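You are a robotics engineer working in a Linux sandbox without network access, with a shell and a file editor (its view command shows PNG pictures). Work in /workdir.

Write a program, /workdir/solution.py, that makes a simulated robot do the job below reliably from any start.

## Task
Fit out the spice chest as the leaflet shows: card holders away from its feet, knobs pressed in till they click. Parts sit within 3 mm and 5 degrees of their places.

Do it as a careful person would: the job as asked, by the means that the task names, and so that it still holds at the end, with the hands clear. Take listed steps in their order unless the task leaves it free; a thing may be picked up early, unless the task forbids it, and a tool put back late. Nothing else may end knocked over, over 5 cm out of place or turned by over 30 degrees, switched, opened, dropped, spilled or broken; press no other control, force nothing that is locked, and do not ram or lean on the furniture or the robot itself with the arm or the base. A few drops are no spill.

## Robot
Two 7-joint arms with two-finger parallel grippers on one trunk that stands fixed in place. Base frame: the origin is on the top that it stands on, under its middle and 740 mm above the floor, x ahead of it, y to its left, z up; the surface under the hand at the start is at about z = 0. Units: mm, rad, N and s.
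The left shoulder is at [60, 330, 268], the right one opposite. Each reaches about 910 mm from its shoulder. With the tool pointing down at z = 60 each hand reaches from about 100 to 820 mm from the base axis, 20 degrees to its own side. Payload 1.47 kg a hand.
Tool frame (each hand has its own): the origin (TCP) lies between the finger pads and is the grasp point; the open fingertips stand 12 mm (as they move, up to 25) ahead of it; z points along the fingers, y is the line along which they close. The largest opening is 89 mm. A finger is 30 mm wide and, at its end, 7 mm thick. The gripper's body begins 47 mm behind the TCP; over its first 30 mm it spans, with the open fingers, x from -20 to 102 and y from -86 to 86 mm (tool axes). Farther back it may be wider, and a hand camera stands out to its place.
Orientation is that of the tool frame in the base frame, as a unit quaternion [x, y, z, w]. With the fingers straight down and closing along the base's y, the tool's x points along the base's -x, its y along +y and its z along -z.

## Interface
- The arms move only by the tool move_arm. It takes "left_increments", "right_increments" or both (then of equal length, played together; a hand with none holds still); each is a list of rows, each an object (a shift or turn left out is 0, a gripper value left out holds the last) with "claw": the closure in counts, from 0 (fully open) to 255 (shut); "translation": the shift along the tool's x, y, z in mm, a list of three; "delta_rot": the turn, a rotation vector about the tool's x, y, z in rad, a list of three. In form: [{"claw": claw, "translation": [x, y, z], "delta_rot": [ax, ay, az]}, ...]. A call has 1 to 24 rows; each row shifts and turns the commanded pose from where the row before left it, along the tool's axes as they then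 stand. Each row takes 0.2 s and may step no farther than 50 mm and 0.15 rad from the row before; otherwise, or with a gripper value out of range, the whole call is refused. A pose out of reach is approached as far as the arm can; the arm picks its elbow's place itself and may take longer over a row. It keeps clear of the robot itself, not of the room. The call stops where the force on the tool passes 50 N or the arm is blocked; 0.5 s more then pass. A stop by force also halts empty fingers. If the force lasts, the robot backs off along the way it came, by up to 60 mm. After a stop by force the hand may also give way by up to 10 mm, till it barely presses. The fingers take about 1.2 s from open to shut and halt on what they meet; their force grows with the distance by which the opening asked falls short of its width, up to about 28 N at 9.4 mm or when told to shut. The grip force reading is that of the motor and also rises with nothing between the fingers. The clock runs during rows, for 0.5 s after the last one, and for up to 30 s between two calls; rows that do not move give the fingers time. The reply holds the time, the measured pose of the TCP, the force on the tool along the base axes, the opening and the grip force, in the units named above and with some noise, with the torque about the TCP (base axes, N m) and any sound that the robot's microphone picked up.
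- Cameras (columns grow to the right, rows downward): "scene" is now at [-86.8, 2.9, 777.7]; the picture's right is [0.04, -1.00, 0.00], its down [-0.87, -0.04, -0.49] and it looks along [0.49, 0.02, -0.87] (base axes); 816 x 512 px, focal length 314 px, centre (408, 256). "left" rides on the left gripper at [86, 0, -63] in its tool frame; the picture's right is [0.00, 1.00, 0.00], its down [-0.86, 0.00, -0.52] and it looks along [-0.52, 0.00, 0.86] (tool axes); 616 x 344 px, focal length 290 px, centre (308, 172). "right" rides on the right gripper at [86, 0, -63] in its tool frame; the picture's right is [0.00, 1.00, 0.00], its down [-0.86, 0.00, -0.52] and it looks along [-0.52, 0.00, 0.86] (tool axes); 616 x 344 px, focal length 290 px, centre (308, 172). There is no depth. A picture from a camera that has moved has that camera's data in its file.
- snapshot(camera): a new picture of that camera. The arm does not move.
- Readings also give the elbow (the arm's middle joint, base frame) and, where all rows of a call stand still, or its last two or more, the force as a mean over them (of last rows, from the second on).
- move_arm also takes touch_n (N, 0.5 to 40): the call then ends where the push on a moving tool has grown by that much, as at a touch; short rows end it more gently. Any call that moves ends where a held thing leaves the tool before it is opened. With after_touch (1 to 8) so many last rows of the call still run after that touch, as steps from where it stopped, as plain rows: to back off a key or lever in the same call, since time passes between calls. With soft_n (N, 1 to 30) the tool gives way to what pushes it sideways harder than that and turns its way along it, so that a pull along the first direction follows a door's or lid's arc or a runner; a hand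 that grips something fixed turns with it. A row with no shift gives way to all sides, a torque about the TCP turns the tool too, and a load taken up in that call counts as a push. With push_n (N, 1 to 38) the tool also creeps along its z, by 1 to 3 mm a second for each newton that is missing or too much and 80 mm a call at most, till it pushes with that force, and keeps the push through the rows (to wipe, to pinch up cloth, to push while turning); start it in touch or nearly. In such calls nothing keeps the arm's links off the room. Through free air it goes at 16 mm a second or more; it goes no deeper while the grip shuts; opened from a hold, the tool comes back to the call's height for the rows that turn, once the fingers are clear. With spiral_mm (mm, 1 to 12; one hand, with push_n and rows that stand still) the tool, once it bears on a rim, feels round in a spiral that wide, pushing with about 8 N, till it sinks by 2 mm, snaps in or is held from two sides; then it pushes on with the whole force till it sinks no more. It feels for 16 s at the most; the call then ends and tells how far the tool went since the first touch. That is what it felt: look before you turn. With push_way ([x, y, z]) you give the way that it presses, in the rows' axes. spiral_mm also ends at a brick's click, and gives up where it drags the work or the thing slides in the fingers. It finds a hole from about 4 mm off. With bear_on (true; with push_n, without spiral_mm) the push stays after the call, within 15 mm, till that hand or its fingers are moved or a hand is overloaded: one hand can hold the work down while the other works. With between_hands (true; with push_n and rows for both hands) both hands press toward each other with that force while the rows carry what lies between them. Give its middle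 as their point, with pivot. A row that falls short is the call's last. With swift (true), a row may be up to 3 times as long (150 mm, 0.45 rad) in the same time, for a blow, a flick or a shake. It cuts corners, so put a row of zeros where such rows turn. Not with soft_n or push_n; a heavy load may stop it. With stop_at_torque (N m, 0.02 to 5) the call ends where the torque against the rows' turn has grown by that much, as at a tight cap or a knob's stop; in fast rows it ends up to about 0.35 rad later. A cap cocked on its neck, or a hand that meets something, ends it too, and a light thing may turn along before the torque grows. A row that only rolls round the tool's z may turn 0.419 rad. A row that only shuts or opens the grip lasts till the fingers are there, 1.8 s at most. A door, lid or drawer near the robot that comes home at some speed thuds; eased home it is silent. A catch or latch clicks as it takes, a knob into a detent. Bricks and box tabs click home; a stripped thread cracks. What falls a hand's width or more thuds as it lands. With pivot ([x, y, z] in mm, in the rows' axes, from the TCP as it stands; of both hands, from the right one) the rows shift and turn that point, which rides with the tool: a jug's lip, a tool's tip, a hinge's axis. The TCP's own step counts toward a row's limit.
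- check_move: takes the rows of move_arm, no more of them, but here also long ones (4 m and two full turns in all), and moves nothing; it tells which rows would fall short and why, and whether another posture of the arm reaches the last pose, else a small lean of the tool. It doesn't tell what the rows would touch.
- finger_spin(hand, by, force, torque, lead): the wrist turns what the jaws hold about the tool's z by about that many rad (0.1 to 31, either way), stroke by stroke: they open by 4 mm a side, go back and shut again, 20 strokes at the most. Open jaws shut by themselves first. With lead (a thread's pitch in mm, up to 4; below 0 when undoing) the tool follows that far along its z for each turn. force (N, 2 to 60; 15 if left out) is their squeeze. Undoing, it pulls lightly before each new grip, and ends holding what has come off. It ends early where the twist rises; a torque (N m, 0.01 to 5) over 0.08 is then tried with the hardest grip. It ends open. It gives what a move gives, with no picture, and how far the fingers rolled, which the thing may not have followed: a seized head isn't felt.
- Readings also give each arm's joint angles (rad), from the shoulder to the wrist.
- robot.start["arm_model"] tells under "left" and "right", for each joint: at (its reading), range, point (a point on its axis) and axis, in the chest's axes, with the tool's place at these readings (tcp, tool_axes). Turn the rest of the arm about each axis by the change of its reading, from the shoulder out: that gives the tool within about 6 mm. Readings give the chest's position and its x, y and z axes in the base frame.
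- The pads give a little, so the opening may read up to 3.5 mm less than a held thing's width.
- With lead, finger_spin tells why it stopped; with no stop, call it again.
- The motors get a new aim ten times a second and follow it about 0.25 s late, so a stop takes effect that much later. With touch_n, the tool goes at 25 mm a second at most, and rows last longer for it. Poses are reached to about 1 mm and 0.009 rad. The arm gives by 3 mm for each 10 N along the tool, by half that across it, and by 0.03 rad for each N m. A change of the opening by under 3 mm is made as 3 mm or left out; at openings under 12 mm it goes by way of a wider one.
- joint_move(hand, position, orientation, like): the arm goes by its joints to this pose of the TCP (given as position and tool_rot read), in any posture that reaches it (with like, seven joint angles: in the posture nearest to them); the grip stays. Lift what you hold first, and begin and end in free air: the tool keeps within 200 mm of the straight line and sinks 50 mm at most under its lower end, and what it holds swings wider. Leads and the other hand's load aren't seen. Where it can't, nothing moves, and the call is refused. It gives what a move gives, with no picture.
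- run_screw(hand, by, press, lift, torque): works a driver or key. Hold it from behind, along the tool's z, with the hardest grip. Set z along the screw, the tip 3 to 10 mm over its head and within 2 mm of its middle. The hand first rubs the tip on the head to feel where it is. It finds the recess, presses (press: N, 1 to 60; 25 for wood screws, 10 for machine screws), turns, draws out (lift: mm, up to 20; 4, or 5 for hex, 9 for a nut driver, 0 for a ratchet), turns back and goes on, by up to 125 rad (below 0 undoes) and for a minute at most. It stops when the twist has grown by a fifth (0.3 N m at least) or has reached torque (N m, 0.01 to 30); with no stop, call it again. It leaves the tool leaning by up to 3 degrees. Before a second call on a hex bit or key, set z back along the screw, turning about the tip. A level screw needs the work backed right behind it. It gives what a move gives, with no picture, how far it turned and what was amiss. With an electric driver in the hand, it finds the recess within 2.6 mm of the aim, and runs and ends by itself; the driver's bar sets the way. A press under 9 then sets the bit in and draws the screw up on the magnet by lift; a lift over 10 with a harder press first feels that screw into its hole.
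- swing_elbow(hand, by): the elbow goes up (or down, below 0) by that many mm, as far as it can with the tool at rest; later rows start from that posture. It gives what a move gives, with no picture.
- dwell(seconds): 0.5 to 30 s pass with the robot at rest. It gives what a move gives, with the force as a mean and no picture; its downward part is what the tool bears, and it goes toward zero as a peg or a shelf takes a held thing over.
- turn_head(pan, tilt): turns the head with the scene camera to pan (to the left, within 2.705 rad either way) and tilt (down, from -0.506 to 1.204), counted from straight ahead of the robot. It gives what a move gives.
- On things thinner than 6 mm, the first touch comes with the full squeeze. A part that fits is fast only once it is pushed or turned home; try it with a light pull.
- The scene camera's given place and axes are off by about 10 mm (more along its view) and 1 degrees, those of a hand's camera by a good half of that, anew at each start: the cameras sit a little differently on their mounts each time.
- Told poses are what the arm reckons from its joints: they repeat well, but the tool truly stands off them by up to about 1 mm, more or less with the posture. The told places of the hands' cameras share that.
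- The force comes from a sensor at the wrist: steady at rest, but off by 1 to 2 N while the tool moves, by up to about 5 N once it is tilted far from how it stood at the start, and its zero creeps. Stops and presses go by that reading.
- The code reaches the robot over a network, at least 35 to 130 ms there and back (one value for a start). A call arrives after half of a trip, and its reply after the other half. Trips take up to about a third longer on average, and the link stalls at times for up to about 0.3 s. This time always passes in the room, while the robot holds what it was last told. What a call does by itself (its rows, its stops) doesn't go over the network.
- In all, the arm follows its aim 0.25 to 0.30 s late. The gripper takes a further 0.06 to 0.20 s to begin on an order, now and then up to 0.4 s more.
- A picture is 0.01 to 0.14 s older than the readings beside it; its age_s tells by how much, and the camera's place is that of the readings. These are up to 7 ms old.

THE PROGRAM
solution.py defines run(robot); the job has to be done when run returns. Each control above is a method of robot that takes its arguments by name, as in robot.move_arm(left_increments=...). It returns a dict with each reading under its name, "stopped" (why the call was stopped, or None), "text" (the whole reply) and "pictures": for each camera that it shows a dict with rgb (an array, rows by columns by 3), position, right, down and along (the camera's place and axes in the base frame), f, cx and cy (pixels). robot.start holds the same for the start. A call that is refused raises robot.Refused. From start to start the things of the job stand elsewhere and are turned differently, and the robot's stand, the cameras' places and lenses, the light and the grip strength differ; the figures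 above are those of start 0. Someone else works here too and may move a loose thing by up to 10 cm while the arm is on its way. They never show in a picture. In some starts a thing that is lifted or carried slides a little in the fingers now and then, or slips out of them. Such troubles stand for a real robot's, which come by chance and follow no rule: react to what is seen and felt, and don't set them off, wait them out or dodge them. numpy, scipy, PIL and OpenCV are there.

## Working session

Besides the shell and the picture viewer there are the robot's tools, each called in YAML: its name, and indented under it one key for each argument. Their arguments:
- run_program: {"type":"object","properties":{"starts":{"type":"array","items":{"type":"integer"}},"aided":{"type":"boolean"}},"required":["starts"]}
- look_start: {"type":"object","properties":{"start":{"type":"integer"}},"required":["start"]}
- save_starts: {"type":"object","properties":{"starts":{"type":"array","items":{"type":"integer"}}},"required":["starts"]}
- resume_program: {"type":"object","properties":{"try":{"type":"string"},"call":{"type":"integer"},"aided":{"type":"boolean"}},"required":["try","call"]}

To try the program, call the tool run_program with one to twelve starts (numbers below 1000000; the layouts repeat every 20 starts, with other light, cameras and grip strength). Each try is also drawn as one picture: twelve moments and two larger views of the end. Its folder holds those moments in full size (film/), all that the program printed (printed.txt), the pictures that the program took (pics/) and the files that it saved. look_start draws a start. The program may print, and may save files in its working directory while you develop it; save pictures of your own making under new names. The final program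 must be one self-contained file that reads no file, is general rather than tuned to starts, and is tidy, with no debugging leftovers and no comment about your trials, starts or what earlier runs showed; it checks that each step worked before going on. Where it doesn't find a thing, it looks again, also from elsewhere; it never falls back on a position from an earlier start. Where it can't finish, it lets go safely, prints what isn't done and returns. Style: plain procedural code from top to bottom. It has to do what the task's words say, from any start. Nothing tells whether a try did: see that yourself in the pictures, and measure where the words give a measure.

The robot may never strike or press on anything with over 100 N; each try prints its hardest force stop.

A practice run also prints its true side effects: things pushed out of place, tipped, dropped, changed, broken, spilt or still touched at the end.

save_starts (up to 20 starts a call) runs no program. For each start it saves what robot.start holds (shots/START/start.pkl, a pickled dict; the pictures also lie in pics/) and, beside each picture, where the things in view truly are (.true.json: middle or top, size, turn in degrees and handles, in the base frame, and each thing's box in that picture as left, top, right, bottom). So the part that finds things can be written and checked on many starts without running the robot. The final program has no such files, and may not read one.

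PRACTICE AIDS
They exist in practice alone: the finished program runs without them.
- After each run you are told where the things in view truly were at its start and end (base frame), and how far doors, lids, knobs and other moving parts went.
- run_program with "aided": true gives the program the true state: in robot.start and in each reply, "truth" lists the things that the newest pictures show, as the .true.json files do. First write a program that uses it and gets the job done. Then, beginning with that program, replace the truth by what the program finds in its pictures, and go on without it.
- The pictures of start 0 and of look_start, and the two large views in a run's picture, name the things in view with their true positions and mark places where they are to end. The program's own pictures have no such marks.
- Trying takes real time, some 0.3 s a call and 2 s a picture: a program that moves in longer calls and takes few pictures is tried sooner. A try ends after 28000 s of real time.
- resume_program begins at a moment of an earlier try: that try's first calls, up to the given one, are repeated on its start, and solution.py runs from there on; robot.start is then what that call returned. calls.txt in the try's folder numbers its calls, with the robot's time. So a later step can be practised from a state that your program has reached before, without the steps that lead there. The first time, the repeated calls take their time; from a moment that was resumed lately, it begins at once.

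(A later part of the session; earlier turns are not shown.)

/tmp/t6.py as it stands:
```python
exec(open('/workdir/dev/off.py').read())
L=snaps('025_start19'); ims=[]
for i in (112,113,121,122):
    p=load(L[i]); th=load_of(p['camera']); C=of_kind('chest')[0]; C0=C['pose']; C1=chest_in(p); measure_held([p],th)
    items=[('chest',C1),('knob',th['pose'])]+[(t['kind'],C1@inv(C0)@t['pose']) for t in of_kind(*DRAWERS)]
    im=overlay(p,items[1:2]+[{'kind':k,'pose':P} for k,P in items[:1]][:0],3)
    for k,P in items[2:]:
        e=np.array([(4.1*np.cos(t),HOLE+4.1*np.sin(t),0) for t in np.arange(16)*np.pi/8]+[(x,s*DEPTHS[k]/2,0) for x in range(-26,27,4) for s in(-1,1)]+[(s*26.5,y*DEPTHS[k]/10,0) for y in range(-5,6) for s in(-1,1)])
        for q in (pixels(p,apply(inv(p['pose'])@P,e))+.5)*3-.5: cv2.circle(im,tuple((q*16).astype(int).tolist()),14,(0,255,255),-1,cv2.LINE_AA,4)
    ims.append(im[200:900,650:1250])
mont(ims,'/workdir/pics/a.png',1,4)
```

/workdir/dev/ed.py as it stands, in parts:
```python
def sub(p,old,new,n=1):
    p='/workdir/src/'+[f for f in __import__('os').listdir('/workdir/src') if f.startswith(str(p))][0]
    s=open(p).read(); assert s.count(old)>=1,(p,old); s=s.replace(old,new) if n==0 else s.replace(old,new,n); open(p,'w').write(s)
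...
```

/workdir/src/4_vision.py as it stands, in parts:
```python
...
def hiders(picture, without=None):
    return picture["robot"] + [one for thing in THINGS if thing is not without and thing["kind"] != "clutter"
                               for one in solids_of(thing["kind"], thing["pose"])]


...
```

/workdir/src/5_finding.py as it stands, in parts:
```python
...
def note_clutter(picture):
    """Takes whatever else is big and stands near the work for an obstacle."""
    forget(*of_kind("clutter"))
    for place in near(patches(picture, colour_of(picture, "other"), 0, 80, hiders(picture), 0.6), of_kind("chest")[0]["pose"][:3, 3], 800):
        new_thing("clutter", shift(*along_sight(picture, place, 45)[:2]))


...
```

```bash
cd /workdir && cat src/6_handling.py
```

```text
# ---------------------------------------------------------------- choosing a grip

CARRY = 115.0   # how high the foot of a carried part goes
TOPPLE = 15.0   # how far the fingers hold an upturned knob off the bench when they lay it on its side


def grip(frame, tilt, width, inset, aside=0.0, flaw=0.0, final=False, spare=16):
    """A way to hold a part. The fingers close along the frame's y and come down its z, leaning by tilt.

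    The frame's origin lies inset behind the fingertips and aside from their middle. A positive tilt lowers the
    camera's side of the hand. Only a final grip can bring the part into the chest.
    """
    pose = frame @ turn("y", tilt) @ DOWN @ shift(-aside, 0, inset - tip_reach(width))
    return {"pose": pose, "width": width, "open": min(round(width) + spare, OPEN), "flaw": flaw, "final": final}


def low_grip(frame, lean, width, depth, aside=0.0, **details):
    """A grip on a small part on the bench, with the fingers' lowest corner depth under the frame's origin."""
    inset = depth * np.interp(abs(lean), (0, 15, 30), (1, 0.65, 0.46))
    if lean:
        aside = np.sign(lean) * max(16 - (depth - inset * np.cos(np.radians(lean))) / np.sin(np.radians(abs(lean))), 0)
    return grip(frame, lean, width, inset, aside, spare=9, **details)


def divider_grips():
    for x, spin, tilt in itertools.product((0, -25, 25), (0, 180), (0, 15, -15, 30, -30)):
        yield grip(shift(x, 0, -12) @ turn("z", spin), tilt, 6.0, 12, flaw=abs(x) / 10 + abs(tilt) / 20, final=True)


def drawer_grips(depth):
    """Grips on each face of a drawer, in its middle and at its ends. Only those across its front can put it in."""
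    for side, spin, tilt, end in itertools.product(RESTS[DRAWERS[0]], (0, 90, 180, 270), range(-45, 46, 15), (-1, 0, 1)):
        frame = shift(z=-HEIGHT / 2) @ inv(side) @ turn("z", spin)
        length, width, height = np.round(np.abs([53.0, depth, HEIGHT] @ frame[:3, :3]))
        frame = frame @ shift(end * (length / 2 - 11), 0, height / 2 - 9 - 2 * abs(end))
        front = side[2, 2] > 0.5 and not end
        if width == depth and frame[2, 3] < -24:
            frame, width = shift(y=-1.1) @ frame, depth - 2.7
        flaw = 1.5 + (45 - abs(tilt)) / 30 if end else abs(tilt) / 20 + 0.5 * (not front)
        if end * tilt >= 0 and end + tilt != -46:
            yield grip(frame, tilt, width, 9, flaw=flaw + (width == HEIGHT), final=front and width == 53 and abs(tilt) < 20)


def knob_grips():
    """A lying knob is taken with the hand leaning over its head, and put in with the hand leaning the other way.

    Where there is no room for that, it is taken any way round and laid down elsewhere.
    """
    head, lying = shift(z=KNOB_HEAD + 2), resting("knob", RESTS["knob"][0])
    skin = apply(lying, knob_model()[0].reshape(-1, 3))
    leans = [(lean, 0) for lean in (0, 15, -15, 30, -30, 38, -38, 45, -45, 53, -53)] + [(0, 9), (0, -9)]
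    for spin, (lean, aside) in itertools.product(range(0, 360, 15), leans):
        if spin % 180 == 0:
            yield low_grip(head @ turn("y", -76) @ turn("z", spin), lean, 19.0, 8.8, aside,
                           flaw=abs(lean) / 60 + abs(aside) / 9, final=spin > 0 and lean < -35)
            yield low_grip(shift(z=KNOB_HEAD) @ turn("y", 180) @ turn("z", spin), lean, 19.0, 6.0, aside,
                           flaw=2 + abs(lean) / 60 + abs(aside) / 9)
        elif lean % 15 == 0:
            across = skin @ turn("z", spin)[:3, 1]
            middle = (skin[across.argmin()] + skin[across.argmax()]) / 2
            yield low_grip(inv(lying) @ shift(*middle[:2], 7) @ turn("z", spin), lean, np.ptp(across), 5.8, aside,
                           flaw=2.5 + abs(lean) / 30 + abs(aside) / 9)
    for tilt in (0, 20, -20):
        yield grip(head, tilt, 19.0, 9 - abs(tilt) / 8, flaw=abs(tilt) / 20, final=tilt >= 0, spare=9)


@functools.cache
def grips_of(kind):
    return list(knob_grips() if kind == "knob" else divider_grips() if kind in DIVIDERS else drawer_grips(DEPTHS[kind]))


def hold_costs(hand, tools, widths, solids, rise):
    """What it costs to have the hand, so far open, at each pose and on the way there; infinite where it cannot be."""
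    costs = np.where(tools[:, 2, 2] < -0.45, 0.0, np.inf)
    for width, height in itertools.product(set(widths), (3.0, rise / 2, rise)):
        some = np.flatnonzero((widths == width) & np.isfinite(costs))
        if len(some):
            gap = clearance(carried(backed(tools[some], height), hand_balls(width)), solids)
            costs[some] += np.where(gap < 0.8, np.inf, 4 * (gap < 2.5) + 2 * (height > 3) * np.maximum(1 - gap / 25, 0) ** 2)
    some = np.flatnonzero(np.isfinite(costs))
    if len(some):
        q, above = reach(hand, backed(tools[some], rise), solids)
        costs[some] += (above + posture_costs(hand, *inverse(S["arms"][hand], tools[some], q), solids)) / 2
    return costs


def shortfall(kind, goal, held):
    """How far above its goal in the chest a part must be let go, so that the fingers stay off the rest."""
    if kind == "long divider":
        return 0.0
    width = {"short divider": 6.0, "knob": 19.0}.get(kind, 53.0)
    corners = [(x, y, tip_reach(width)) for x in (-15, 15) for y in (-width / 2, width / 2)]
    return max(RIM + 1.2 - apply(goal @ inv(held), corners)[:, 2].min(), 2.5)


def rise_from(kind, pose):
    return max(CARRY - lowest(kind, pose), 50)


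def grip_costs(thing, poses, wanted=True, in_chest=False):
    """The cost of holding a part: by hand, by pose and by grip. It is infinite for the grips that are not wanted."""
    kind = thing["kind"]
    costs = np.full((len(HANDS), len(poses), len(grips_of(kind))), np.inf)
    columns = np.flatnonzero(np.broadcast_to(wanted, costs.shape[2]))
    pairs = [(pose, grips_of(kind)[column]) for pose in poses for column in columns]
    tools = np.array([raised(pose @ one["pose"], in_chest and shortfall(kind, pose, inv(one["pose"]))) for pose, one in pairs])
    widths = np.array([one["open"] for _, one in pairs])
    for hand, rows in zip(HANDS, costs):
        rows[:, columns] = hold_costs(hand, tools, widths, obstacles(hand, thing), rise_from(kind, poses[0])).reshape(len(poses), -1)
    return costs


def free_spots(thing):
    """Places on the bare bench with room round them, the handiest first."""
    picture = S["bench"]
    spots = np.array(list(itertools.product(range(200, 701, 50), range(-450, 451, 50), [10.0])))
    round_about = spots[:, None] + np.array(list(itertools.product((-50, 0, 50), (-50, 0, 50), [-10])))
    at = pixels(picture, apply(inv(picture["pose"]), round_about))
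    bare = (sample(colour_of(picture, "grey"), at) * within(picture, at)).mean(1)
    room = clearance(np.c_[spots, np.zeros(len(spots))][:, None], obstacles("left", thing)[1:], 150)
    chosen = []
    for k in np.argsort(np.linalg.norm(spots[:, :2] - [400, 0], axis=1) - 2 * room):
        if bare[k] > 0.8 and room[k] > 75 and not near(chosen, spots[k], 90):
            chosen.append(spots[k] * [1, 1, 0])
    return chosen


def lying_at(spot, kind, rests):
    return [shift(*spot) @ turn("z", yaw) @ resting(kind, tipped) for tipped in rests for yaw in range(0, 360, 30)]


def plan(thing, goals):
    """Chooses a hand, a grip and where the part goes next: to a goal, or first to a better place on the bench."""
    kind, grips = thing["kind"], grips_of(thing["kind"])
    flaws, final = (np.array([one[key] for one in grips]) for key in ("flaw", "final"))
    starts = turns(thing["pose"], range(0, 360, 15) if kind == "knob" and abs(thing["pose"][2, 2]) > 0.9 else [0])
    takes, ends = grip_costs(thing, starts) + flaws, grip_costs(thing, goals, final, True)
    for hand, tried in thing["tried"]:
        takes[HANDS.index(hand)] += [[3 * (apart(start @ one["pose"], tried)[1] < 10) for one in grips] for start in starts]

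    def choice(puts, poses):
        total = takes.min(1) + puts.min(1)
        h, g = np.unravel_index(total.argmin(), total.shape)
        return total[h, g], starts[takes[h, :, g].argmin()], HANDS[h], grips[g], poses[puts[h, :, g].argmin()], puts is ends

    best = choice(ends, goals)
    handy = final | (takes.min((0, 1)) < takes.min() + 2.4)
    for rests, wanted, bearable in ((RESTS[kind][:1], handy, 6), (RESTS[kind], True, 25)):
        if best[0] > bearable and kind not in DIVIDERS and np.isfinite(takes.min()):
            for k, spot in enumerate(free_spots(thing)[:8 if len(rests) == 1 else 4]):
                poses, onward = lying_at(spot, kind, rests), ends.min(1)
                lays = holds = grip_costs(thing, poses, wanted)
                if kind == "knob" and thing["pose"][2, 2] < -0.9:
                    lays = np.minimum(holds, 4 + grip_costs(thing, raised(poses, TOPPLE), wanted))
                for _ in range(3):
                    puts = lays + 3 + (holds + flaws + onward[:, None]).min((0, 2))[:, None]
                    onward = np.minimum(onward, puts.min(1))
                best = min(best, choice(puts, poses), key=lambda option: option[0])
                if np.isfinite(best[0]) and (k or len(rests) > 1):
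                    break
    if not np.isfinite(best[0]):
        raise Trouble(f"no way to handle the {kind} where it lies")
    S["plan cost"] = best[0] #D
    thing["pose"] = best[1]
    return best[2:]


# ---------------------------------------------------------------- taking and placing parts

def grip_made(kind, grip, width):
    """The grip that the shut fingers have, if any. A knob that is taken askew swings into line with them."""
    ways = [grip] + grips_of(kind) * (kind == "knob")
    ways = [one for one in ways if -4 < width - one["width"] < 2 and apart(one["pose"], grip["pose"])[1] < 65]
    return min(ways, key=lambda one: abs(width - one["width"]) * (one is not grip) + apart(one["pose"], grip["pose"])[1] / 20, default=None)


def take(thing, hand, grip):
    """Picks a part up, after a last look at it from just above."""
    kind, planned = thing["kind"], thing["pose"]
    rise = rise_from(kind, planned)
    thing["tried"].append((hand, planned @ grip["pose"]))
    go(hand, backed(planned @ grip["pose"], rise))
    set_fingers(hand, grip["open"])
    glide(hand, backed(planned @ grip["pose"], 50))
    picture = look(hand)
    solids = hiders(picture, thing)
    shown = scores(picture, kind, planned, solids)[1][0]
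    score, _, pose = match_near(picture, kind, [planned], 10, solids)
    pose = refine(picture, kind, pose, solids, [3, 3, 0.5, 1e-5, 1e-5, 0.05])[0]
    log("   before grip", kind, score, shown, pose[:3, 3] - planned[:3, 3], apart(pose, planned)[1]) #D
    if shown < 0.4:
        pose = planned
    elif score < SURE - 0.1 or apart(pose, planned)[0] > 12 or apart(pose, planned)[1] > 12:
        raise Trouble(f"the {kind} is no longer where it was")
    goal = pose @ grip["pose"]
    stopped = glide(hand, backed(goal, 35)) or glide(hand, backed(goal, 4), pace=5, touch_n=5)
    if not stopped and kind == "knob" and abs(pose[2, 2]) < 0.5:
        touched = glide(hand, raised(goal, -5), pace=1.01, touch_n=2.5)
        log("   table at", tool(hand)[2, 3] - goal[2, 3], force(hand)) #D
        goal = raised(goal, tool(hand)[2, 3] - goal[2, 3] + 1.6 if touched else -3)
    if not stopped:
        glide(hand, goal)
        set_fingers(hand, 0)
        log("   gripped", opening(hand), force(hand)) #D
    got = grip_made(kind, grip, opening(hand))
    if stopped or not got:
        set_fingers(hand, grip["open"])
        raise Trouble(f"the fingers did not get hold of the {kind}")
    thing.update(hand=hand, held=inv(got["pose"]), grip=got, home=goal @ inv(got["pose"]))
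    glide(hand, backed(goal, rise))


def measure_held(pictures, thing):
    """Finds how a part sits between the fingers, where it may have slid or swung. The first picture leads."""
    kind, hand = thing["kind"], tool(thing["hand"])
    solids = [hiders(picture, thing) for picture in pictures]
    pads = hand @ shift(*apply(thing["held"], MIDDLE[kind]) if kind == "knob" else (0, 0, tip_reach(opening(thing["hand"])) - 9))
    best = (0.0, 0.0, thing["held"])
    for span, swings, roll in ((0, [0], 0.004), (6, range(-6, 7, 2), 0.004), (20, range(-30, 31, 3), 0.004), (6, [0], 0.06)):
        if best[1] < (0.78 if roll < 0.01 else 0.55):
            guesses = [pads @ turn("y", angle) @ inv(pads) @ hand @ thing["held"] for angle in swings]
            start = inv(pads) @ search(pictures[0], kind, guesses, span, solids[0], hand[:3, [0, 2]].T)[1]
            x, share = fit([(picture, kind, screens, lambda x, into=inv(picture["pose"]) @ pads: into @ twist(x) @ start)
                            for picture, screens in zip(pictures, solids)], np.array([2, 0.25, 1.5, roll, 0.04, roll]),
                           (4, 2.5, 1.5, 1.5) if roll < 0.01 else (12, 8, 4, 2.5, 1.5))
            pose = pads @ twist(x) @ start
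            best = max(best, (scores(pictures[0], kind, pose, solids[0])[0][0], share, inv(hand) @ pose),
                       key=lambda match: match[0] + match[1])
    change = inv(inv(hand) @ pads) @ best[2] @ inv(inv(thing["grip"]["pose"])) @ inv(hand) @ pads #D
    log("   held", kind, best[0], best[1], change[:3, 3], np.degrees(rotation_vector(change))) #D
    thing["held"] = best[2]
    thing["pose"] = hand @ thing["held"]


def chest_in(picture):
    """The chest's pose as this picture shows it, which is what counts for the arm that took it."""
    chest = of_kind("chest")[0]
    solids = hiders(picture, chest)
    best = (0.0, chest["pose"])
    for span in (0, 5):
        if best[0] < 0.75:
            guess = search(picture, "chest", [chest["pose"]], span, solids)[1]
            best = max(best, refine(picture, "chest", guess, solids, np.array([2, 2, 1, 0.003, 0.003, 0.004]))[::-1],
                       key=lambda match: match[0])
    log("   chest", best[0], (inv(chest["pose"]) @ best[1])[:3, 3], np.degrees(rotation_vector(inv(chest["pose"]) @ best[1]))) #D
    return best[1]


def sight(thing, place):
    """Measures the held part against the chest. Gives the pose of the part's place as seen from here.

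    A divider shows only its edge to the hand that holds it, so the other hand looks at its face.
    """
    hand = thing["hand"]
    pictures = [look(hand)]
    chest = chest_in(pictures[0])
    if thing["kind"] in DIVIDERS:
        side = view_of(middle_of(thing) - 25 * UP, 290, [OTHER[hand]], without=thing, across=thing["pose"][:3, 0], slope=35)
        side["pose"] = chest @ inv(chest_in(side)) @ side["pose"]
        pictures.insert(0, side)
        park(OTHER[hand])
    measure_held(pictures, thing)
    return chest @ place


def feel_in(hand, seat, spacing):
    """Lowers the tool to its seat. Where the part catches, lifts it a little and tries beside. Tells if it got there."""
    for k in range(10):
        aim = shift(*spacing * k ** 0.5 * np.array([np.cos(2.4 * k), np.sin(2.4 * k)])) @ seat
        height = S["aim"][hand][2, 3] - seat[2, 3]
        if k:
            glide(hand, raised(S["aim"][hand], 3.5), raised(aim, height + 3.5), raised(aim, height + 1.5))
        caught = glide(hand, raised(aim, max(height - 7, -1)), pace=1.01, touch_n=2.5)
        if not caught and height > 6:
            caught = glide(hand, raised(aim, -1), pace=3, touch_n=6)
        log("   peck", k, "at", tool(hand)[2, 3] - seat[2, 3], force(hand), bool(caught)) #D
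        if tool(hand)[2, 3] < seat[2, 3] + 1.2:
            return True
    return False


def let_go(thing, pose, rise):
    hand = thing["hand"]
    thing.update(hand=None, pose=pose)
    set_fingers(hand, opening(hand) + 10)
    glide(hand, raised(S["aim"][hand], rise))


def put_down(thing, pose):
    """Sets a held part on the bench, or a divider in its rack."""
    hand, rise = thing["hand"], rise_from(thing["kind"], pose)
    go(hand, raised(pose @ inv(thing["held"]), rise))
    if thing["kind"] in DRAWERS:
        measure_held([look(hand)], thing)
    goal = pose @ inv(thing["held"])
    glide(hand, raised(goal, 40 if thing["kind"] not in DIVIDERS else 24))
    if thing["kind"] in DIVIDERS:
        feel_in(hand, raised(goal, 7), 0.6)
    if not glide(hand, raised(S["aim"][hand], min(goal[2, 3] + 12 - S["aim"][hand][2, 3], 0)), pace=5, touch_n=5):
        glide(hand, raised(S["aim"][hand], -17), pace=1.01, touch_n=2)
    log("   put down at", tool(hand)[2, 3] - goal[2, 3]) #D
    let_go(thing, pose, rise)


def set_aside(thing):
    """Puts a held part where it can be taken again. If the arm gets to no such place, sets it on what lies below."""
    hand, kind = thing["hand"], thing["kind"]
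    if kind in DIVIDERS:
        others = [other["pose"][:3, 3] for other in loose(*DIVIDERS) if other is not thing]
        poses = [slot for slot in S["slots"] if not near(others, slot[:3, 3], 30)]
    else:
        as_held = shift(*-thing["pose"][:3, 3]) @ thing["pose"]
        poses = [pose for spot in free_spots(thing)[:3] for pose in lying_at(spot, kind, RESTS[kind] + [as_held])]
    poses = np.array(poses + [thing["home"]])
    costs = hold_costs(hand, raised(poses @ inv(thing["held"]), 6), np.full(len(poses), opening(hand) + 10), obstacles(hand, thing), CARRY)
    for k in np.argsort(costs + 6 * (np.abs(poses[:, 2, 2] - RESTS[kind][0][2, 2]) > 0.01))[:3]:
        with contextlib.suppress(Trouble):
            if thing["hand"] and np.isfinite(costs[k]):
                put_down(thing, poses[k])
    if thing["hand"]:
        glide(hand, raised(tool(hand), -lowest(kind, thing["pose"])), pace=3, touch_n=3)
        let_go(thing, thing["pose"], CARRY)


def put_in(thing, goal):
    """Carries a held part over its place in the chest, feels it in and lets go."""
    hand, kind, chest = thing["hand"], thing["kind"], of_kind("chest")[0]["pose"]
    place, length = inv(chest) @ goal, RIM - lowest(kind, goal)
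    go(hand, raised(goal @ inv(thing["held"]), length + 35))
    for spacing in (0.33, 0.45, 0.6, 0.4, 0.8)[:5 if kind in DIVIDERS else 3]:
        glide(hand, raised(goal @ inv(thing["held"]), length + 22))
        goal = sight(thing, place)
        seat = raised(goal @ inv(thing["held"]), shortfall(kind, goal, thing["held"]))
        room = clearance(carried(raised(seat, 3)[None], hand_balls(opening(hand))), obstacles(hand, thing))[0]
        log("   room", room, "short", shortfall(kind, goal, thing["held"])) #D
        if room < -2 or shortfall(kind, goal, thing["held"]) > (4.5 if kind == "knob" else 38):
            raise Trouble(f"the {kind} has slid too far in the fingers")
        leeway = shift(*1.1 * (kind in DRAWERS) * goal[:3, 1])
        glide(hand, leeway @ raised(goal @ inv(thing["held"]), length + 4))
        if feel_in(hand, leeway @ seat, spacing * (2.5 if kind == "knob" else 1)):
            if kind in DRAWERS:
                glide(hand, inv(leeway) @ S["aim"][hand])
            log("   seated", force(hand), opening(hand), "short", shortfall(kind, goal, thing["held"])) #D
            return let_go(thing, chest @ place, 55)
    raise Trouble(f"the {kind} does not go in")


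def shows_in_place(picture, thing, pose):
    """Whether the picture shows the part at this pose in the chest: a knob's outline, or the colours of any other's top."""
    kind, solids = thing["kind"], hiders(picture, thing)
    if kind == "knob":
        return match_near(picture, kind, [raised(pose, 1)], 4, solids)[0] > SURE - 0.02
    top = box_model(kind)[1]
    top = top[(top[:, 2] >= 0) & unhidden(picture["pose"][:3, 3], apply(pose, top[:, :3]), picture["robot"])]
    at = pixels(picture, apply(inv(picture["pose"]) @ pose, top[:, :3]))
    top, at = top[within(picture, at)], np.round(at[within(picture, at)]).astype(int)
    return picture["colours"][at[:, 1], at[:, 0], top[:, 3].astype(int)].sum() > 0.5 * len(top)


def press_home(thing):
    """Presses a part in the chest with the shut fingertips: a knob till it clicks, any other till it is flush."""
    kind, options = thing["kind"], []
    crown = shift(*thing["pose"][:3, 3] + UP * (KNOB[-1, 0] if kind == "knob" else 0))
    tools = np.array([crown @ turn("z", yaw) @ turn("x", lean) @ DOWN @ shift(0, -5 * np.sign(lean), -tip_reach(0))
                      for yaw in range(0, 360, 30) for lean in (0, 15, -15)])
    for hand in HANDS:
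        q, costs = reach(hand, raised(tools, 55), obstacles(hand))
        costs += (hold_costs(hand, tools, np.zeros(len(tools)), obstacles(hand, thing), 55)
                  + 0.5 * np.abs(q - joints(hand)).max(1) + 150 * (1 + tools[:, 2, 2]))
        options += zip(costs, [hand] * len(tools), tools)
    clicks = S["clicks"]
    for _, hand, top in sorted(options, key=lambda option: option[0])[:4]:
        go(hand, raised(top, 55))
        set_fingers(hand, 0)
        if kind == "knob" and not shows_in_place(look(hand), thing, thing["pose"]):
            lose(thing, "does not stand in its hole")
        zero = force(hand)
        glide(hand, raised(top, 12 if kind == "knob" else 36))
        touched = glide(hand, raised(top, -4), pace=1.5 if kind == "knob" else 3, touch_n=3)
        log("   touch", tool(hand)[2, 3] - top[2, 3], bool(touched)) #D
        for _ in range(24 * bool(touched)):
            push, proud = force(hand) - zero, tool(hand)[2, 3] - top[2, 3]
            if S["clicks"] > clicks or push[2] > (34 if kind == "knob" else 20 if proud > 1.2 else 6):
                break
            glide(hand, shift(*0.35 * push[:2], -2.5) @ S["aim"][hand])
            log("   press", (tool(hand) - top)[:3, 3], force(hand) - zero) #D
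        proud = tool(hand)[2, 3] - top[2, 3]
        glide(hand, raised(S["aim"][hand], top[2, 3] + 55 - S["aim"][hand][2, 3]))
        set_fingers(hand, OPEN)
        if not touched:
            lose(thing, "is not in its place")
        if S["clicks"] > clicks or (kind != "knob" and proud < 2.2):
            return
    print(f"The {kind} was pressed firmly, but may not be home.")
```

```bash
cd /workdir && cat src/7_job.py; cat dev/dry.py; cat dev/debug.py; cat dev/x2.py; cat dev/off.py; cat dev/ed.py
```

```text
# ---------------------------------------------------------------- the job

# The leaflet's steps: each part with its place in the chest, and the turns about the upright that make no difference.
STEPS = ([("long divider", shift(0, 11, RIM), (0, 180))]
         + [("short divider", shift(x, 3, RIM), (90,)) for x in (-30, 30)]
         + [(kind, shift(x, ROWS[kind], RIM), (0,)) for kind in DRAWERS for x in COLUMNS]
         + [("knob", shift(x, ROWS[kind] + HOLE, RIM), range(0, 360, 30)) for x in sorted(COLUMNS, key=abs) for kind in DRAWERS])


def wake(robot):
    THINGS.clear()
    S.clear()
    S.update(robot=robot, reply=robot.start, clicks=0, blanks=[], slots=[])
    S["mount"] = {camera: np.zeros(6) for camera in HANDS + ("scene",)}
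    trunk = frame_of(robot.start["chest position"], robot.start["chest axes"])
    S["arms"] = {hand: arm_chain(robot.start["arm_model"][hand], trunk) for hand in HANDS}
    S["aim"] = {hand: tool(hand) for hand in HANDS}
    S["eye"] = {hand: inv(tool(hand)) @ camera_pose(robot.start["pictures"][hand]) for hand in HANDS}


def clear_hands():
    """Sets aside whatever is held, and lifts the open hands away from the work."""
    for hand in HANDS:
        for _ in range(3):
            thing = load_of(hand)
            foot = lowest(thing["kind"], thing["pose"]) if thing else tool(hand)[2, 3] - 40
            with contextlib.suppress(Trouble):
                if foot < CARRY - 2:
                    glide(hand, backed(tool(hand), CARRY - foot))
                if thing:
                    set_aside(thing)
        if opening(hand) < OPEN - 3 and not load_of(hand):
            set_fingers(hand, OPEN)


def recover(thing, goal):
    """Finds out where a part is after something went amiss with it. Gives it if it is in its place after all."""
    S.update({"last seen": middle_of(thing), "blanks": []})
    if near([thing["pose"][:3, 3]], goal[:3, 3], 40) and shows_in_place(view_of(goal[:3, 3], 230, without=thing), thing, goal):
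        forget(thing)
        return new_thing(thing["kind"], goal)
    if thing["fell"]:
        trace(thing)
    return None


def move_on(thing, goals):
    """Brings a loose part into the chest, or first to a better place on the bench. Tells if it is in."""
    thing["sure"] = False
    hand, how, pose, in_chest = plan(thing, goals)
    log("PLAN", thing["kind"], hand, in_chest, S["plan cost"], thing["pose"][:3, 3], thing["pose"][2, :3], "->", pose[:3, 3], pose[2, :3], "lean", round(np.degrees(np.arccos(-(thing["pose"] @ how["pose"])[2, 2].clip(-1, 1)))), "width", how["width"]) #D
    take(thing, hand, how)
    if in_chest:
        put_in(thing, pose)
    else:
        put_down(thing, pose)
        thing.update(tried=[], fails=0, score=1.0)
        clear_hands()
    return in_chest


def fit_part(kind, place, spins):
    """Gets one part into its place, and begins again where something goes amiss."""
    goals, amiss = [of_kind("chest")[0]["pose"] @ place @ turn("z", spin) for spin in spins], None
    for _ in range(14):
        thing, amiss = amiss, None
        try:
            thing = thing and recover(thing, goals[0])
            if not thing:
                glance(kind)
                thing = find(kind)
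                if not thing:
                    break
                if not move_on(thing, goals):
                    continue
            press_home(thing)
            thing["done"] = True
            log("DONE", kind) #D
            return
        except Trouble as trouble:
            print(f"Trying again: {trouble}.")
            log("TROUBLE", trouble) #D
            clear_hands()
            if thing:
                thing["fails"] += 1
                amiss = thing
    raise Trouble(f"no {kind} could be brought into its place")


def run(robot):
    wake(robot)
    steps = list(STEPS)
    try:
        survey()
        read_rack()
        while steps:
            fit_part(*steps[0])
            steps.pop(0)
        print("The chest is fitted out.")
    except Trouble as trouble:
        print(f"Stopped, because {trouble}. Not fitted: {', '.join(step[0] for step in steps)}.")
        log("STOPPED", trouble) #D
    with contextlib.suppress(Trouble):
        clear_hands()
        for hand in HANDS:
            park(hand)
# dry.py STARTS: kinematic dry run of the whole job with vision replaced by the truth
src=open('/workdir/dev/t6.py').read().split("if __name__")[0]; exec(src)
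VERB='-v' in sys.argv
class Fake:
    class Refused(Exception): pass
    def __init__(s,st): s.r={k:v for k,v in st.items() if k!='pictures'}; s.r.update(stopped=None,clock=0); s.n=0
    def put(s,hand,q):
        T=forward(S['arms'][hand],q)[0][0]; s.r=dict(s.r); s.r[hand+'_joint angles']=np.array(q); s.r[hand+'_position']=T[:3,3]; s.r[hand+'_tool_rot']=Rotation.from_matrix(T[:3,:3]).as_quat(); s.r['stopped']=None; return s.r
    def joint_move(s,hand,position,like,orientation): s.n+=1; s.r['clock']+=2; return s.put(hand,like)
    def turn_head(s,**a): return s.r
    def move_arm(s,touch_n=None,**a):
        s.n+=1; s.r['clock']+=1
        for key,rows in a.items():
            hand=key.split('_')[0]; T=S['aim'][hand]; q=joints(hand)
            for row in rows:
                if 'claw' in row:
                    s.r=dict(s.r); s.r[hand+'_grip_width']=max(OPEN-0.349*row['claw'],s.width if row['claw']>250 else 0); s.r['stopped']=None; continue
                T=T@twist(np.r_[row['translation'],row['delta_rot']]); q2,ok=inverse(S['arms'][hand],T[None],q[None]); q=q2[0]
                if not ok[0] and apart(forward(S['arms'][hand],q)[0][0],T)[0]>3: NOTES.append('glide out of reach'); VERB and print('  OOR',T[:3,3],q,apart(forward(S['arms'][hand],q)[0][0],T))
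                g=clearance(arm_balls(S['arms'][hand],q)[1],obstacles(hand,other=joints(OTHER[hand])))[0]
                if g<5: NOTES.append('arm gap'); VERB and print('  GAP',g,T[:3,3],q)
                s.put(hand,q)
            if touch_n and abs(rows[0]['translation'][2])+abs(rows[0]['translation'][0])<4.3 and s.touch: s.r['stopped']='touch as was asked'; S['clicks']+=1
        return s.r
def look(cam):
    told=tool(cam)@S['eye'][cam] if cam in HANDS else S['bench']['pose']
    return {**S['bench'],'camera':cam,'pose':told,'told':told,'robot':hand_solids(cam)[:4]+hand_solids(OTHER[cam]) if cam in HANDS else [],**({'f':290,'centre':np.array([308,172]),'rgb':np.zeros((344,616,3))} if cam in HANDS else {})}
def match_near(p,kind,poses,span,solids):
    e=outward(kind,apply(inv(poses[0]),p['pose'][:3,3]))[0][:,:3]; e=apply(poses[0],e)
    shown=(within(p,pixels(p,apply(inv(p['pose']),e)))&unhidden(p['pose'][:3,3],e,solids)).mean()
    if shown<0.3: NOTES.append(f'{kind} shown {shown:.2f}')
    return .9,shown,poses[0]
def refine(p,kind,pose,*a,**k): return pose,.9
def measure_held(*a): pass
def chest_in(p): return of_kind('chest')[0]['pose']
def locate_chest(p,pose): return .9,pose
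def correct_camera(*a): pass
def glance(kinds): head_view(0,1)
def recognise(p,kinds,place,span,solids,rests=None):
    t=min(loose(*kinds),key=lambda t:np.linalg.norm(middle_of(t)-place)); return [(.9,t['pose'],t['kind'])]
def scores(p,kind,pose,solids,*a): return [.9],[match_near(p,kind,[pose],0,solids)[1]]
def search(p,kind,poses,*a): return .9,poses[0]
def shows_in_place(*a): return True
def oddness(*a): return 0
def feel_in(hand,seat,*a): glide(hand,seat); return True
_take=take; _press=press_home; _route=route
def take(thing,hand,grip): S['robot'].width=grip['width']; _take(thing,hand,grip); S['robot'].width=0
def press_home(thing):
    S['robot'].touch=True
    try: _press(thing)
    finally: S['robot'].touch=False
def route(hand,goal,attempt):
    t=time.time()
    try: w=_route(hand,goal,attempt)
    except Trouble: NOTES.append('NO ROUTE'); VERB and print('  NOROUTE',hand,joints(hand),goal,tool(hand)[:3,3],forward(S['arms'][hand],goal)[0][0,:3,3]); pickle.dump((hand,goal,S['reply'],THINGS),open('/tmp/nr.pkl','wb')); raise
    finally: STAT['rt']+=time.time()-t
    STAT[len(w)]+=1; return w
def log(*a):
    if VERB: print(*[("%.2f" % x if isinstance(x, (float, np.floating)) else x) for x in a])
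    elif 'TROUBLE' in a[0] or 'failed' in a[0]: NOTES.append(' '.join(map(str,a)))
    if a[0]=='PLAN': PL.append(f"{a[1][0]}{a[2][0].upper()}{'' if a[3] else '*'}{a[4]:.0f}")
import collections
def setup(s):
    global C
    C=world(s); st=S['reply']; S.update(clicks=0,blanks=[],eye={h:MOUNT for h in HANDS}); r=S['robot']=Fake(st); r.width=0; r.touch=False; S['reply']=r.r
    for h in HANDS: S['reply']=r.put(h,joints(h))
    S['aim']={h:tool(h) for h in HANDS}
    p=S['bench']; u,v=np.meshgrid(np.arange(p['rgb'].shape[1]),np.arange(p['rgb'].shape[0])); d=np.dstack([(u-p['centre'][0])/p['f'],(v-p['centre'][1])/p['f'],np.ones(u.shape)])@p['pose'][:3,:3].T
    P=apply(inv(C),(p['pose'][:3,3]-d*(p['pose'][2,3]/np.minimum(d[...,2:],-1e-3))).reshape(-1,3)).reshape(d.shape); p['colours'][...,1]=(np.abs(P[...,0])<730)&(np.abs(P[...,1])<450)
    for t in of_kind(*DIVIDERS): t['sure']=True; S['slots']+=turns(t['pose'],(0,180))
if __name__=='__main__':
  for s in [int(a) for a in sys.argv[1:] if a.isdigit()]:
    NOTES=[];PL=[];STAT=collections.Counter(); t0=time.time(); setup(s)
    try:
        for h in HANDS: park(h)
        for h in HANDS: calibrate(h,False)
        head_view(0,1); rack=of_kind('rack')[0]; ps=[]
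        for k in range(2): ps.append(view_of(apply(rack["pose"], [0, 0, 40]), 250, HANDS, ps, rack, rack["pose"][:3, 0]))
        for st in STEPS:
            if not loose(st[0]): NOTES.append('unknown '+st[0]); continue
            fit_part(*st)
    except Trouble as e: NOTES.append(f'STOPPED {e}')
    print(s,round(heading(C)),'%.0fs'%(time.time()-t0),S['robot'].n,'calls',{k:round(v) for k,v in STAT.items()},' '.join(PL),dict(collections.Counter(NOTES)),flush=True)


np.set_printoptions(precision=2, suppress=True, linewidth=170)
import sys
LOGFILE = open("log.txt", "a") if "/runs/" in __import__("os").getcwd() or __name__ != "__main__" else sys.stdout
def log(*a):
    print("%6.1f" % S.get("reply", {}).get("clock", 0), *[("%.2f" % x if isinstance(x, (float, np.floating)) else x) for x in a], flush=True, file=LOGFILE)
def overlay(p, items=None, s=2, crop=None):
    im = cv2.resize(p.get('raw', p['rgb']).clip(0, 255).astype(np.uint8), None, fx=s, fy=s, interpolation=cv2.INTER_CUBIC)
    allp = []
    for it in (items if items is not None else THINGS):
        kind, pose = (it['kind'], it['pose']) if isinstance(it, dict) else it
        T = inv(p['pose']) @ pose; e = outward(kind, inv(T)[:3, 3])[0]
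        e = e[unhidden(p['pose'][:3, 3], apply(pose, e[:, :3]), hiders(p, it) if isinstance(it, dict) else p['robot'])]
        at = (pixels(p, apply(T, e[:, :3])) + .5) * s - .5; allp.append(at)
        for q in at:
            if abs(q).max() < 1e4: cv2.circle(im, tuple((q * 16).astype(int).tolist()), 12, (0, 255, 0), -1, cv2.LINE_AA, 4)
    if crop:
        m = np.vstack(allp); c = ((m.min(0) + m.max(0)) / 2).astype(int); x, y = np.maximum(c - crop // 2, 0); im = im[y:y + crop, x:x + crop]
    return im
import pickle
_look=look; SNAPS=[]
def look(camera):
    p=_look(camera)
    SNAPS.append({'cam':camera,'reply':{k:v for k,v in S['reply'].items() if k not in('pictures','text','truth','arm_model')},'things':[dict(t) for t in THINGS],'mount':dict(S['mount']),'eye':S['eye'],'arms':S['arms'],'slots':S['slots']})
    pickle.dump(SNAPS,open('snaps.pkl','wb'))
    return p
def again(robot,run,k=-1):
    sn=pickle.load(open(f'/workdir/runs/{run}/snaps.pkl','rb'))[k]; s=int(run.split('start')[-1])
    st=pickle.load(open(f'/workdir/shots/{s%20}/start.pkl','rb'))
    S.update(robot=robot,clicks=0,blanks=[],slots=sn.get('slots',[]),mount=sn['mount'],eye=sn['eye'],arms=sn.get('arms') or {h:arm_chain(st['arm_model'][h],shift(z=268)) for h in HANDS})
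    THINGS[:]=[{'score':1.,'fails':0,'fell':False,**t,'tried':[]} for t in sn['things']]; order('dwell',seconds=0.5); S['aim']={h:tool(h) for h in HANDS}
_order=order
def order(control,**a):
    r=_order(control,**a)
    if r.get('heard'): log('   HEARD',r['heard'])
    return r
# offline helpers: exec the sources, load saved pictures
import sys,glob,json,pickle,time,os
from PIL import Image
for f in sorted(glob.glob('/workdir/src/[0-9]_*.py')): exec(compile(open(f).read(),f,'exec'))
exec(open('/workdir/dev/debug.py').read())
sys.path.insert(0,'/workdir/dev')
from mont import mont
def start(s):
    st=pickle.load(open(f'/workdir/shots/{s%20}/start.pkl','rb'))
    S.update(blanks=[],slots=[],eye={h:MOUNT for h in HANDS},reply=dict(st),arms={h:arm_chain(st['arm_model'][h],shift(0,0,268)) for h in HANDS},mount={c:np.zeros(6) for c in ('left','right','scene')})
    THINGS.clear(); return st
MOUNT=np.eye(4); MOUNT[:3,:3]=np.array([[0,1,0],[-0.8545,0,-0.5194],[-0.5194,0,0.8545]]).T; MOUNT[:3,3]=86,0,-63
def pic(f,width=88.7,parked=False):
    j=json.load(open(f[:-4]+'.json')); j['rgb']=np.array(Image.open(f).convert('RGB')); cam=f[:-4].split('_')[-1].rstrip('0123456789')
    if cam in HANDS:
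        T=np.eye(4); T[:3,:3]=np.transpose([j['right'],j['down'],j['along']]); T[:3,3]=j['position']; T=T@inv(MOUNT)
        S['reply'][cam+'_position']=T[:3,3]; S['reply'][cam+'_tool_rot']=Rotation.from_matrix(T[:3,:3]).as_quat(); S['reply'][cam+'_grip_width']=width
    if parked:
        for h in HANDS: S['reply'][h+'_joint angles']=PARKED
    p=picture_from(cam,j); p['raw']=j['rgb']; return p
def truth(s):
    out={}
    for c in ('scene','left','right'):
        for t in json.load(open(f'/workdir/shots/{s%20}/pics/000_{c}.true.json'))['things']: out[tuple(t['centre'])]=t
    return list(out.values())
def mount0():
    S['mount']['left']=np.array([-1.81,-5.89,1.13,.0063,.0002,.0092]); S['mount']['right']=np.array([-1.89,2.04,3.4,.0071,.0101,.0073])
def snaps(run):
    """pictures of a run with the state at each"""
    s=int(run.split('start')[-1]); start(s); L=pickle.load(open(f'/workdir/runs/{run}/snaps.pkl','rb'))
    fs=sorted((f for f in glob.glob(f'/workdir/runs/{run}/pics/*.png') if not f.split('/')[-1].startswith('000_')),key=lambda f:int(f.split('/')[-1].split('_')[0]))
    assert len(fs)>=len(L),(len(fs),len(L))
    for f,sn in zip(fs[len(fs)-len(L):],L): sn['file']=f
    return L
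def load(sn,things=True,mount=None):
    S['reply']=sn['reply']; S['mount']=dict(mount or sn['mount']); S['eye']=sn['eye']
    if things: THINGS[:]=[{'fell':False,**t,'tried':[]} for t in sn['things']]
    j=json.load(open(sn['file'][:-4]+'.json')); j['rgb']=np.array(Image.open(sn['file']).convert('RGB'))
    p=picture_from(sn['cam'],j); p['raw']=j['rgb']; return p
def sub(p,old,new,n=1):
    p='/workdir/src/'+[f for f in __import__('os').listdir('/workdir/src') if f.startswith(str(p))][0]
    s=open(p).read(); assert s.count(old)>=1,(p,old); s=s.replace(old,new) if n==0 else s.replace(old,new,n); open(p,'w').write(s)
def between(p,a,b,new):
    p='/workdir/src/'+[f for f in __import__('os').listdir('/workdir/src') if f.startswith(str(p))][0]
    s=open(p).read(); i=s.index(a); j=s.index(b,i+1) if b else len(s); open(p,'w').write(s[:i]+new+s[j:])
```

```bash
cd /workdir && cat > /tmp/e8.py <<'EOF'
exec(open('/workdir/dev/ed.py').read())
sub(5,'''0, 80, hiders(picture), 0.6), of_kind''','''0, 80, hiders(picture), 0.3), of_kind''')
EOF
python3 /tmp/e8.py && (python3 dev/dry.py 0 1 2 3 4 5 6 7 8 9 > /tmp/d1.txt 2>&1 & python3 dev/dry.py 10 11 12 13 14 15 16 17 18 19 > /tmp/d2.txt 2>&1; wait; cat /tmp/d1.txt /tmp/d2.txt)
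```

```text
0 -135 30s 514 calls {'rt': 5, 2: 99, 3: 14} lL0 sL0 sL0 dL2 dR1 dR1 sL0 sL0 sR0 kR*5 kR1 kR*5 kR1 kL1 kR*8 kR1 kL1 kR*5 kR1 {'knob shown 0.22': 1, 'knob shown 0.00': 1}
1 -135 25s 496 calls {'rt': 4, 2: 97, 3: 13} lL0 sL0 sL0 dL1 dR0 dL0 sL0 sL0 sR0 kR*7 kR1 kL*6 kL1 kL1 kL1 kL1 kL*5 kR1 {'knob shown 0.00': 1, 'block shown 0.13': 1}
2 0 34s 605 calls {'rt': 4, 2: 120, 3: 12} lR1 sR1 sR1 dL0 dL0 dL*5 dL0 sL1 sR*5 sL0 sL*5 sL0 kL*5 kL1 kR1 kL*5 kL1 kR*5 kL1 kL*5 kL1 kL*8 kR1 {'knob shown 0.01': 1}
3 0 31s 533 calls {'rt': 4, 2: 106, 3: 10} lR1 sR1 sR1 dL0 dL*5 dL0 dL*6 dL0 sR0 sL1 sL1 kR1 kL*5 kL1 kL*9 kL1 kL1 kR*5 kR1 kR6 {'knob shown 0.00': 1, 'block shown 0.24': 1}
4 -135 21s 457 calls {'rt': 4, 2: 91, 3: 11} lL0 sL0 sL0 dL0 dR0 dL2 sL0 sL0 sR0 kL1 kL1 kR1 kL1 kL*7 kR1 kR1 {'knob shown 0.00': 3, 'knob shown 0.18': 1}
5 -135 30s 527 calls {'rt': 8, 2: 93, 3: 22, 4: 1} lL0 sL0 sL0 dR3 dL1 dR0 sL1 sR*6 sL0 sR1 kR5 kR2 kR*5 kR1 kR*8 kL1 kL*8 kL1 kR2 {}
6 -90 35s 581 calls {'rt': 6, 2: 110, 3: 20} lL4 sL4 sL4 dL3 dR*6 dR0 dL*5 dR1 sL2 sR0 sR0 kR0 kL*10 kL1 kL*8 kL1 kR1 kL*5 kL1 kL1 {'knob shown 0.00': 3}
7 0 25s 510 calls {'rt': 3, 2: 103, 3: 10} lR1 sR1 sR1 dL0 dR0 dR*5 dL0 sL1 sL0 sR1 kR1 kL1 kL*5 kL1 kL*5 kL1 kL*8 kR1 kR1 {'block shown 0.22': 1}
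8 -135 32s 555 calls {'rt': 5, 2: 105, 3: 16} lL0 sL0 sL0 dL3 dR0 dL*6 dR0 sL0 sL0 sR1 kL*5 kR1 kL*5 kR1 kR*5 kR1 kL1 kL*5 kR1 kL*5 kR1 {'block shown 0.29': 1, 'knob shown 0.03': 1}
Trying again: no free way for the arm.
9 -135 55s 573 calls {'rt': 29, 2: 101, 3: 22, 4: 2} lL0 sL0 sL0 dR1 dR0 dL*5 dR0 sR5 sL4 sL*5 sR0 kL1 kR*13 kR1 kR4 kR1 kL*7 kL1 kR*7 kR1 kR1 {'knob shown 0.00': 6, 'NO ROUTE': 3, 'TROUBLE no free way for the arm': 1}
10 0 33s 551 calls {'rt': 4, 2: 110, 3: 11} lR1 sR1 sR1 dL0 dR0 dR*5 dL0 sL*5 sR0 sL1 sL*5 sL0 kL2 kL*6 kL1 kR*8 kR1 kL*5 kL1 kL*7 kR1 {'unknown knob': 1}
11 0 33s 584 calls {'rt': 4, 3: 15, 2: 111} lR1 sR1 sR1 dL0 dL2 dR*5 dL0 sR0 sL*6 sL0 sL0 kL*7 kL1 kL*5 kL1 kL*7 kL1 kL*5 kL1 kL*5 kL1 kR1 {'knob shown 0.00': 1}
12 -135 32s 543 calls {'rt': 5, 2: 105, 3: 14} lL0 sL0 sL0 dL0 dL0 dL0 sL3 sR3 sL0 kL*8 kL1 kL*5 kL1 kR*5 kR1 kL*5 kL1 kL1 kR*5 kR1 {'knob shown 0.20': 3, 'knob shown 0.00': 1}
13 -135 23s 443 calls {'rt': 5, 2: 87, 3: 14} lL0 sL0 sL0 dL0 dL0 dR1 sL3 sL0 sL1 kL1 kR2 kL1 kR1 kR1 kR1 {'knob shown 0.00': 1}
14 -135 24s 501 calls {'rt': 4, 2: 100, 3: 11} lL0 sL0 sL0 dL0 dR0 dL0 sL0 sR0 sL0 kR*5 kR1 kL5 kR*6 kR1 kR2 kL2 kL*6 kL1 {'knob shown 0.19': 1}
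15 -135 27s 525 calls {'rt': 5, 2: 103, 3: 14} lL0 sL0 sL0 dL0 dR0 dL*5 dR0 sL0 sR*8 sR0 sL0 kR*5 kR1 kL2 kL1 kR5 kR3 kR*5 kR1 {'knob shown 0.00': 1}
16 0 31s 532 calls {'rt': 4, 2: 101, 3: 14} lR1 sR1 sR1 dR0 dL*5 dL0 dR0 sL0 sL0 sL0 kL*5 kL1 kL1 kL*9 kL1 kR*5 kL1 kL*7 kR1 kL1 {'block shown 0.14': 1}
17 0 27s 530 calls {'rt': 3, 2: 103, 3: 13} lR1 sR1 sR1 dR0 dL0 dL*5 dL0 sL0 sL3 sL0 kL*5 kL1 kL*5 kL1 kR*5 kR1 kL1 kL*5 kL1 kL2 {'knob shown 0.00': 2}
18 -135 26s 514 calls {'rt': 4, 2: 98, 3: 14} lL0 sL0 sL0 dL1 dL0 dL0 sL0 sL0 sL0 kL*5 kL1 kR1 kR1 kL*6 kL1 kR*6 kR1 kL*5 kL1 {}
19 -135 34s 558 calls {'rt': 4, 2: 113, 3: 10} lL0 sL0 sL0 dR*6 dL2 dL0 dR3 sL0 sL0 sL0 kR*5 kR1 kL*5 kR1 kL*5 kR1 kR*5 kR1 kR*5 kR1 kR4 {'knob shown 0.00': 5, 'knob shown 0.11': 1}
```

```bash
cd /workdir && python3 dev/dry.py -v 9 2>&1 | grep -B8 -A6 "NOROUTE" | head -80; cat dev/t6.py | head -40
```

```text
   seated [0. 0. 0.] 19.00 short 2.50
   touch -4.00 True
DONE knob
inspect knob -> knob 0.90 [ 90.33 -99.19   6.85] [-0.97  0.    0.24] -164
PLAN knob right True 3.88 [ 90.33 -99.19   6.85] [-0.97  0.    0.24] -> [403.29 246.8   80.  ] [0. 0. 1.] lean 53 width 19.00
   before grip knob 0.90 1.00 [0. 0. 0.] 0.00
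   table at -5.00 [0. 0. 0.]
   gripped 19.00 [0. 0. 0.]
  NOROUTE right [ 2.35 -0.47  0.01  2.91 -0.79  1.35  2.53] [ 1.18  0.71 -0.    1.29 -0.44  1.13 -1.51] [  63.97 -106.75  141.73] [388.24 250.81 155.14]
Trying again: no free way for the arm.
TROUBLE no free way for the arm
  NOROUTE right [ 2.35 -0.48  0.01  2.91 -0.79  1.36  2.52] [ 0.75  0.12  0.    2.33  0.93  1.25 -2.44] [  63.97 -106.77  144.72] [211.98  43.08 144.74]
  NOROUTE right [ 2.35 -0.48  0.01  2.91 -0.79  1.36  2.52] [ 0.76 -0.01  0.    2.5   1.11  1.1  -2.39] [  63.97 -106.77  144.72] [209.95  40.37 144.73]
   put down at -5.00
inspect knob -> knob 0.90 [165.67 -43.19   6.85] [-0.97  0.    0.24] -16
PLAN knob right True 1.14 [165.67 -43.19   6.85] [-0.97  0.    0.24] -> [403.29 246.8   80.  ] [0. 0. 1.] lean 38 width 19.00
   before grip knob 0.90 1.00 [0. 0. 0.] 0.00
   table at -5.00 [0. 0. 0.]
   gripped 19.00 [0. 0. 0.]
exec(open('/workdir/dev/off.py').read())
def world(s,filled=False):
    st=start(s); tr=truth(s)
    ld=[t for t in tr if 'long' in t['name']][0]
    C=shift(*ld['centre'][:2])@turn('z',ld['yaw'])@shift(265,-107)
    new_thing('chest',C); new_thing('rack',C@shift(-265,42)); new_thing('block',C@shift(275.9,157.7)); 
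    lf=[t for t in tr if 'leaflet' in t['name']]
    new_thing('leaflet',shift(*lf[0]['centre'][:2])@turn('z',lf[0]['yaw'])@shift(0,-80)@turn('x',62) if lf else C@shift(-39,210)@turn('x',62))
    new_thing('back board',C@shift(0,420)); new_thing('clutter',C@shift(580,332))
    if filled:
        for k in DRAWERS:
            for x in COLUMNS: new_thing(k,C@shift(x,ROWS[k],80))['done']=True
    else:
        new_thing('long divider',C@shift(-265,107,80)); new_thing('short divider',C@shift(-265,42,80)); new_thing('short divider',C@shift(-265,-23,80))
    for t in tr:
        if 'drawer' in t['name'] and not filled: new_thing(t['name'],shift(*t['centre'][:2],74)@turn('z',t['yaw']))
        if 'knob' in t['name']:
            new_thing('knob',shift(*t['centre'][:2],18) if t['tilt']==0 else lying(t['centre'],t['yaw']))['c']=t['centre']
    p=picture_from('scene',st['pictures']['scene']); p['colours'][...,1]=1; S['bench']=p
    return C
def lying(c,yaw): return shift(*c[:2])@turn('z',yaw)@shift(7)@resting('knob',turn('y',76))
if __name__=='__main__':
  for s in map(int,sys.argv[1:]):
    C=world(s,True); t0=time.time(); G=grips_of('knob'); out=[]
    for th in of_kind('knob'):
        P=th['pose']; poses=[P] if P[2,2]>.9 else [lying(th['c'],y) for y in range(0,360,15)]
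        c=np.min([grip_costs(h,th,poses,G).min(1) for h in HANDS],0)
        if not np.isfinite(c).all(): out.append('C(%d,%d) B(%d,%d) '%(*apply(inv(C),th['c'])[:2],*th['c'][:2])+''.join('.' if np.isfinite(x) else 'X' for x in c))
    print(s,round(heading(C)),len(of_kind('knob')),sum(t['pose'][2,2]>.9 for t in of_kind('knob')),*out,sep='  ',flush=True)
```

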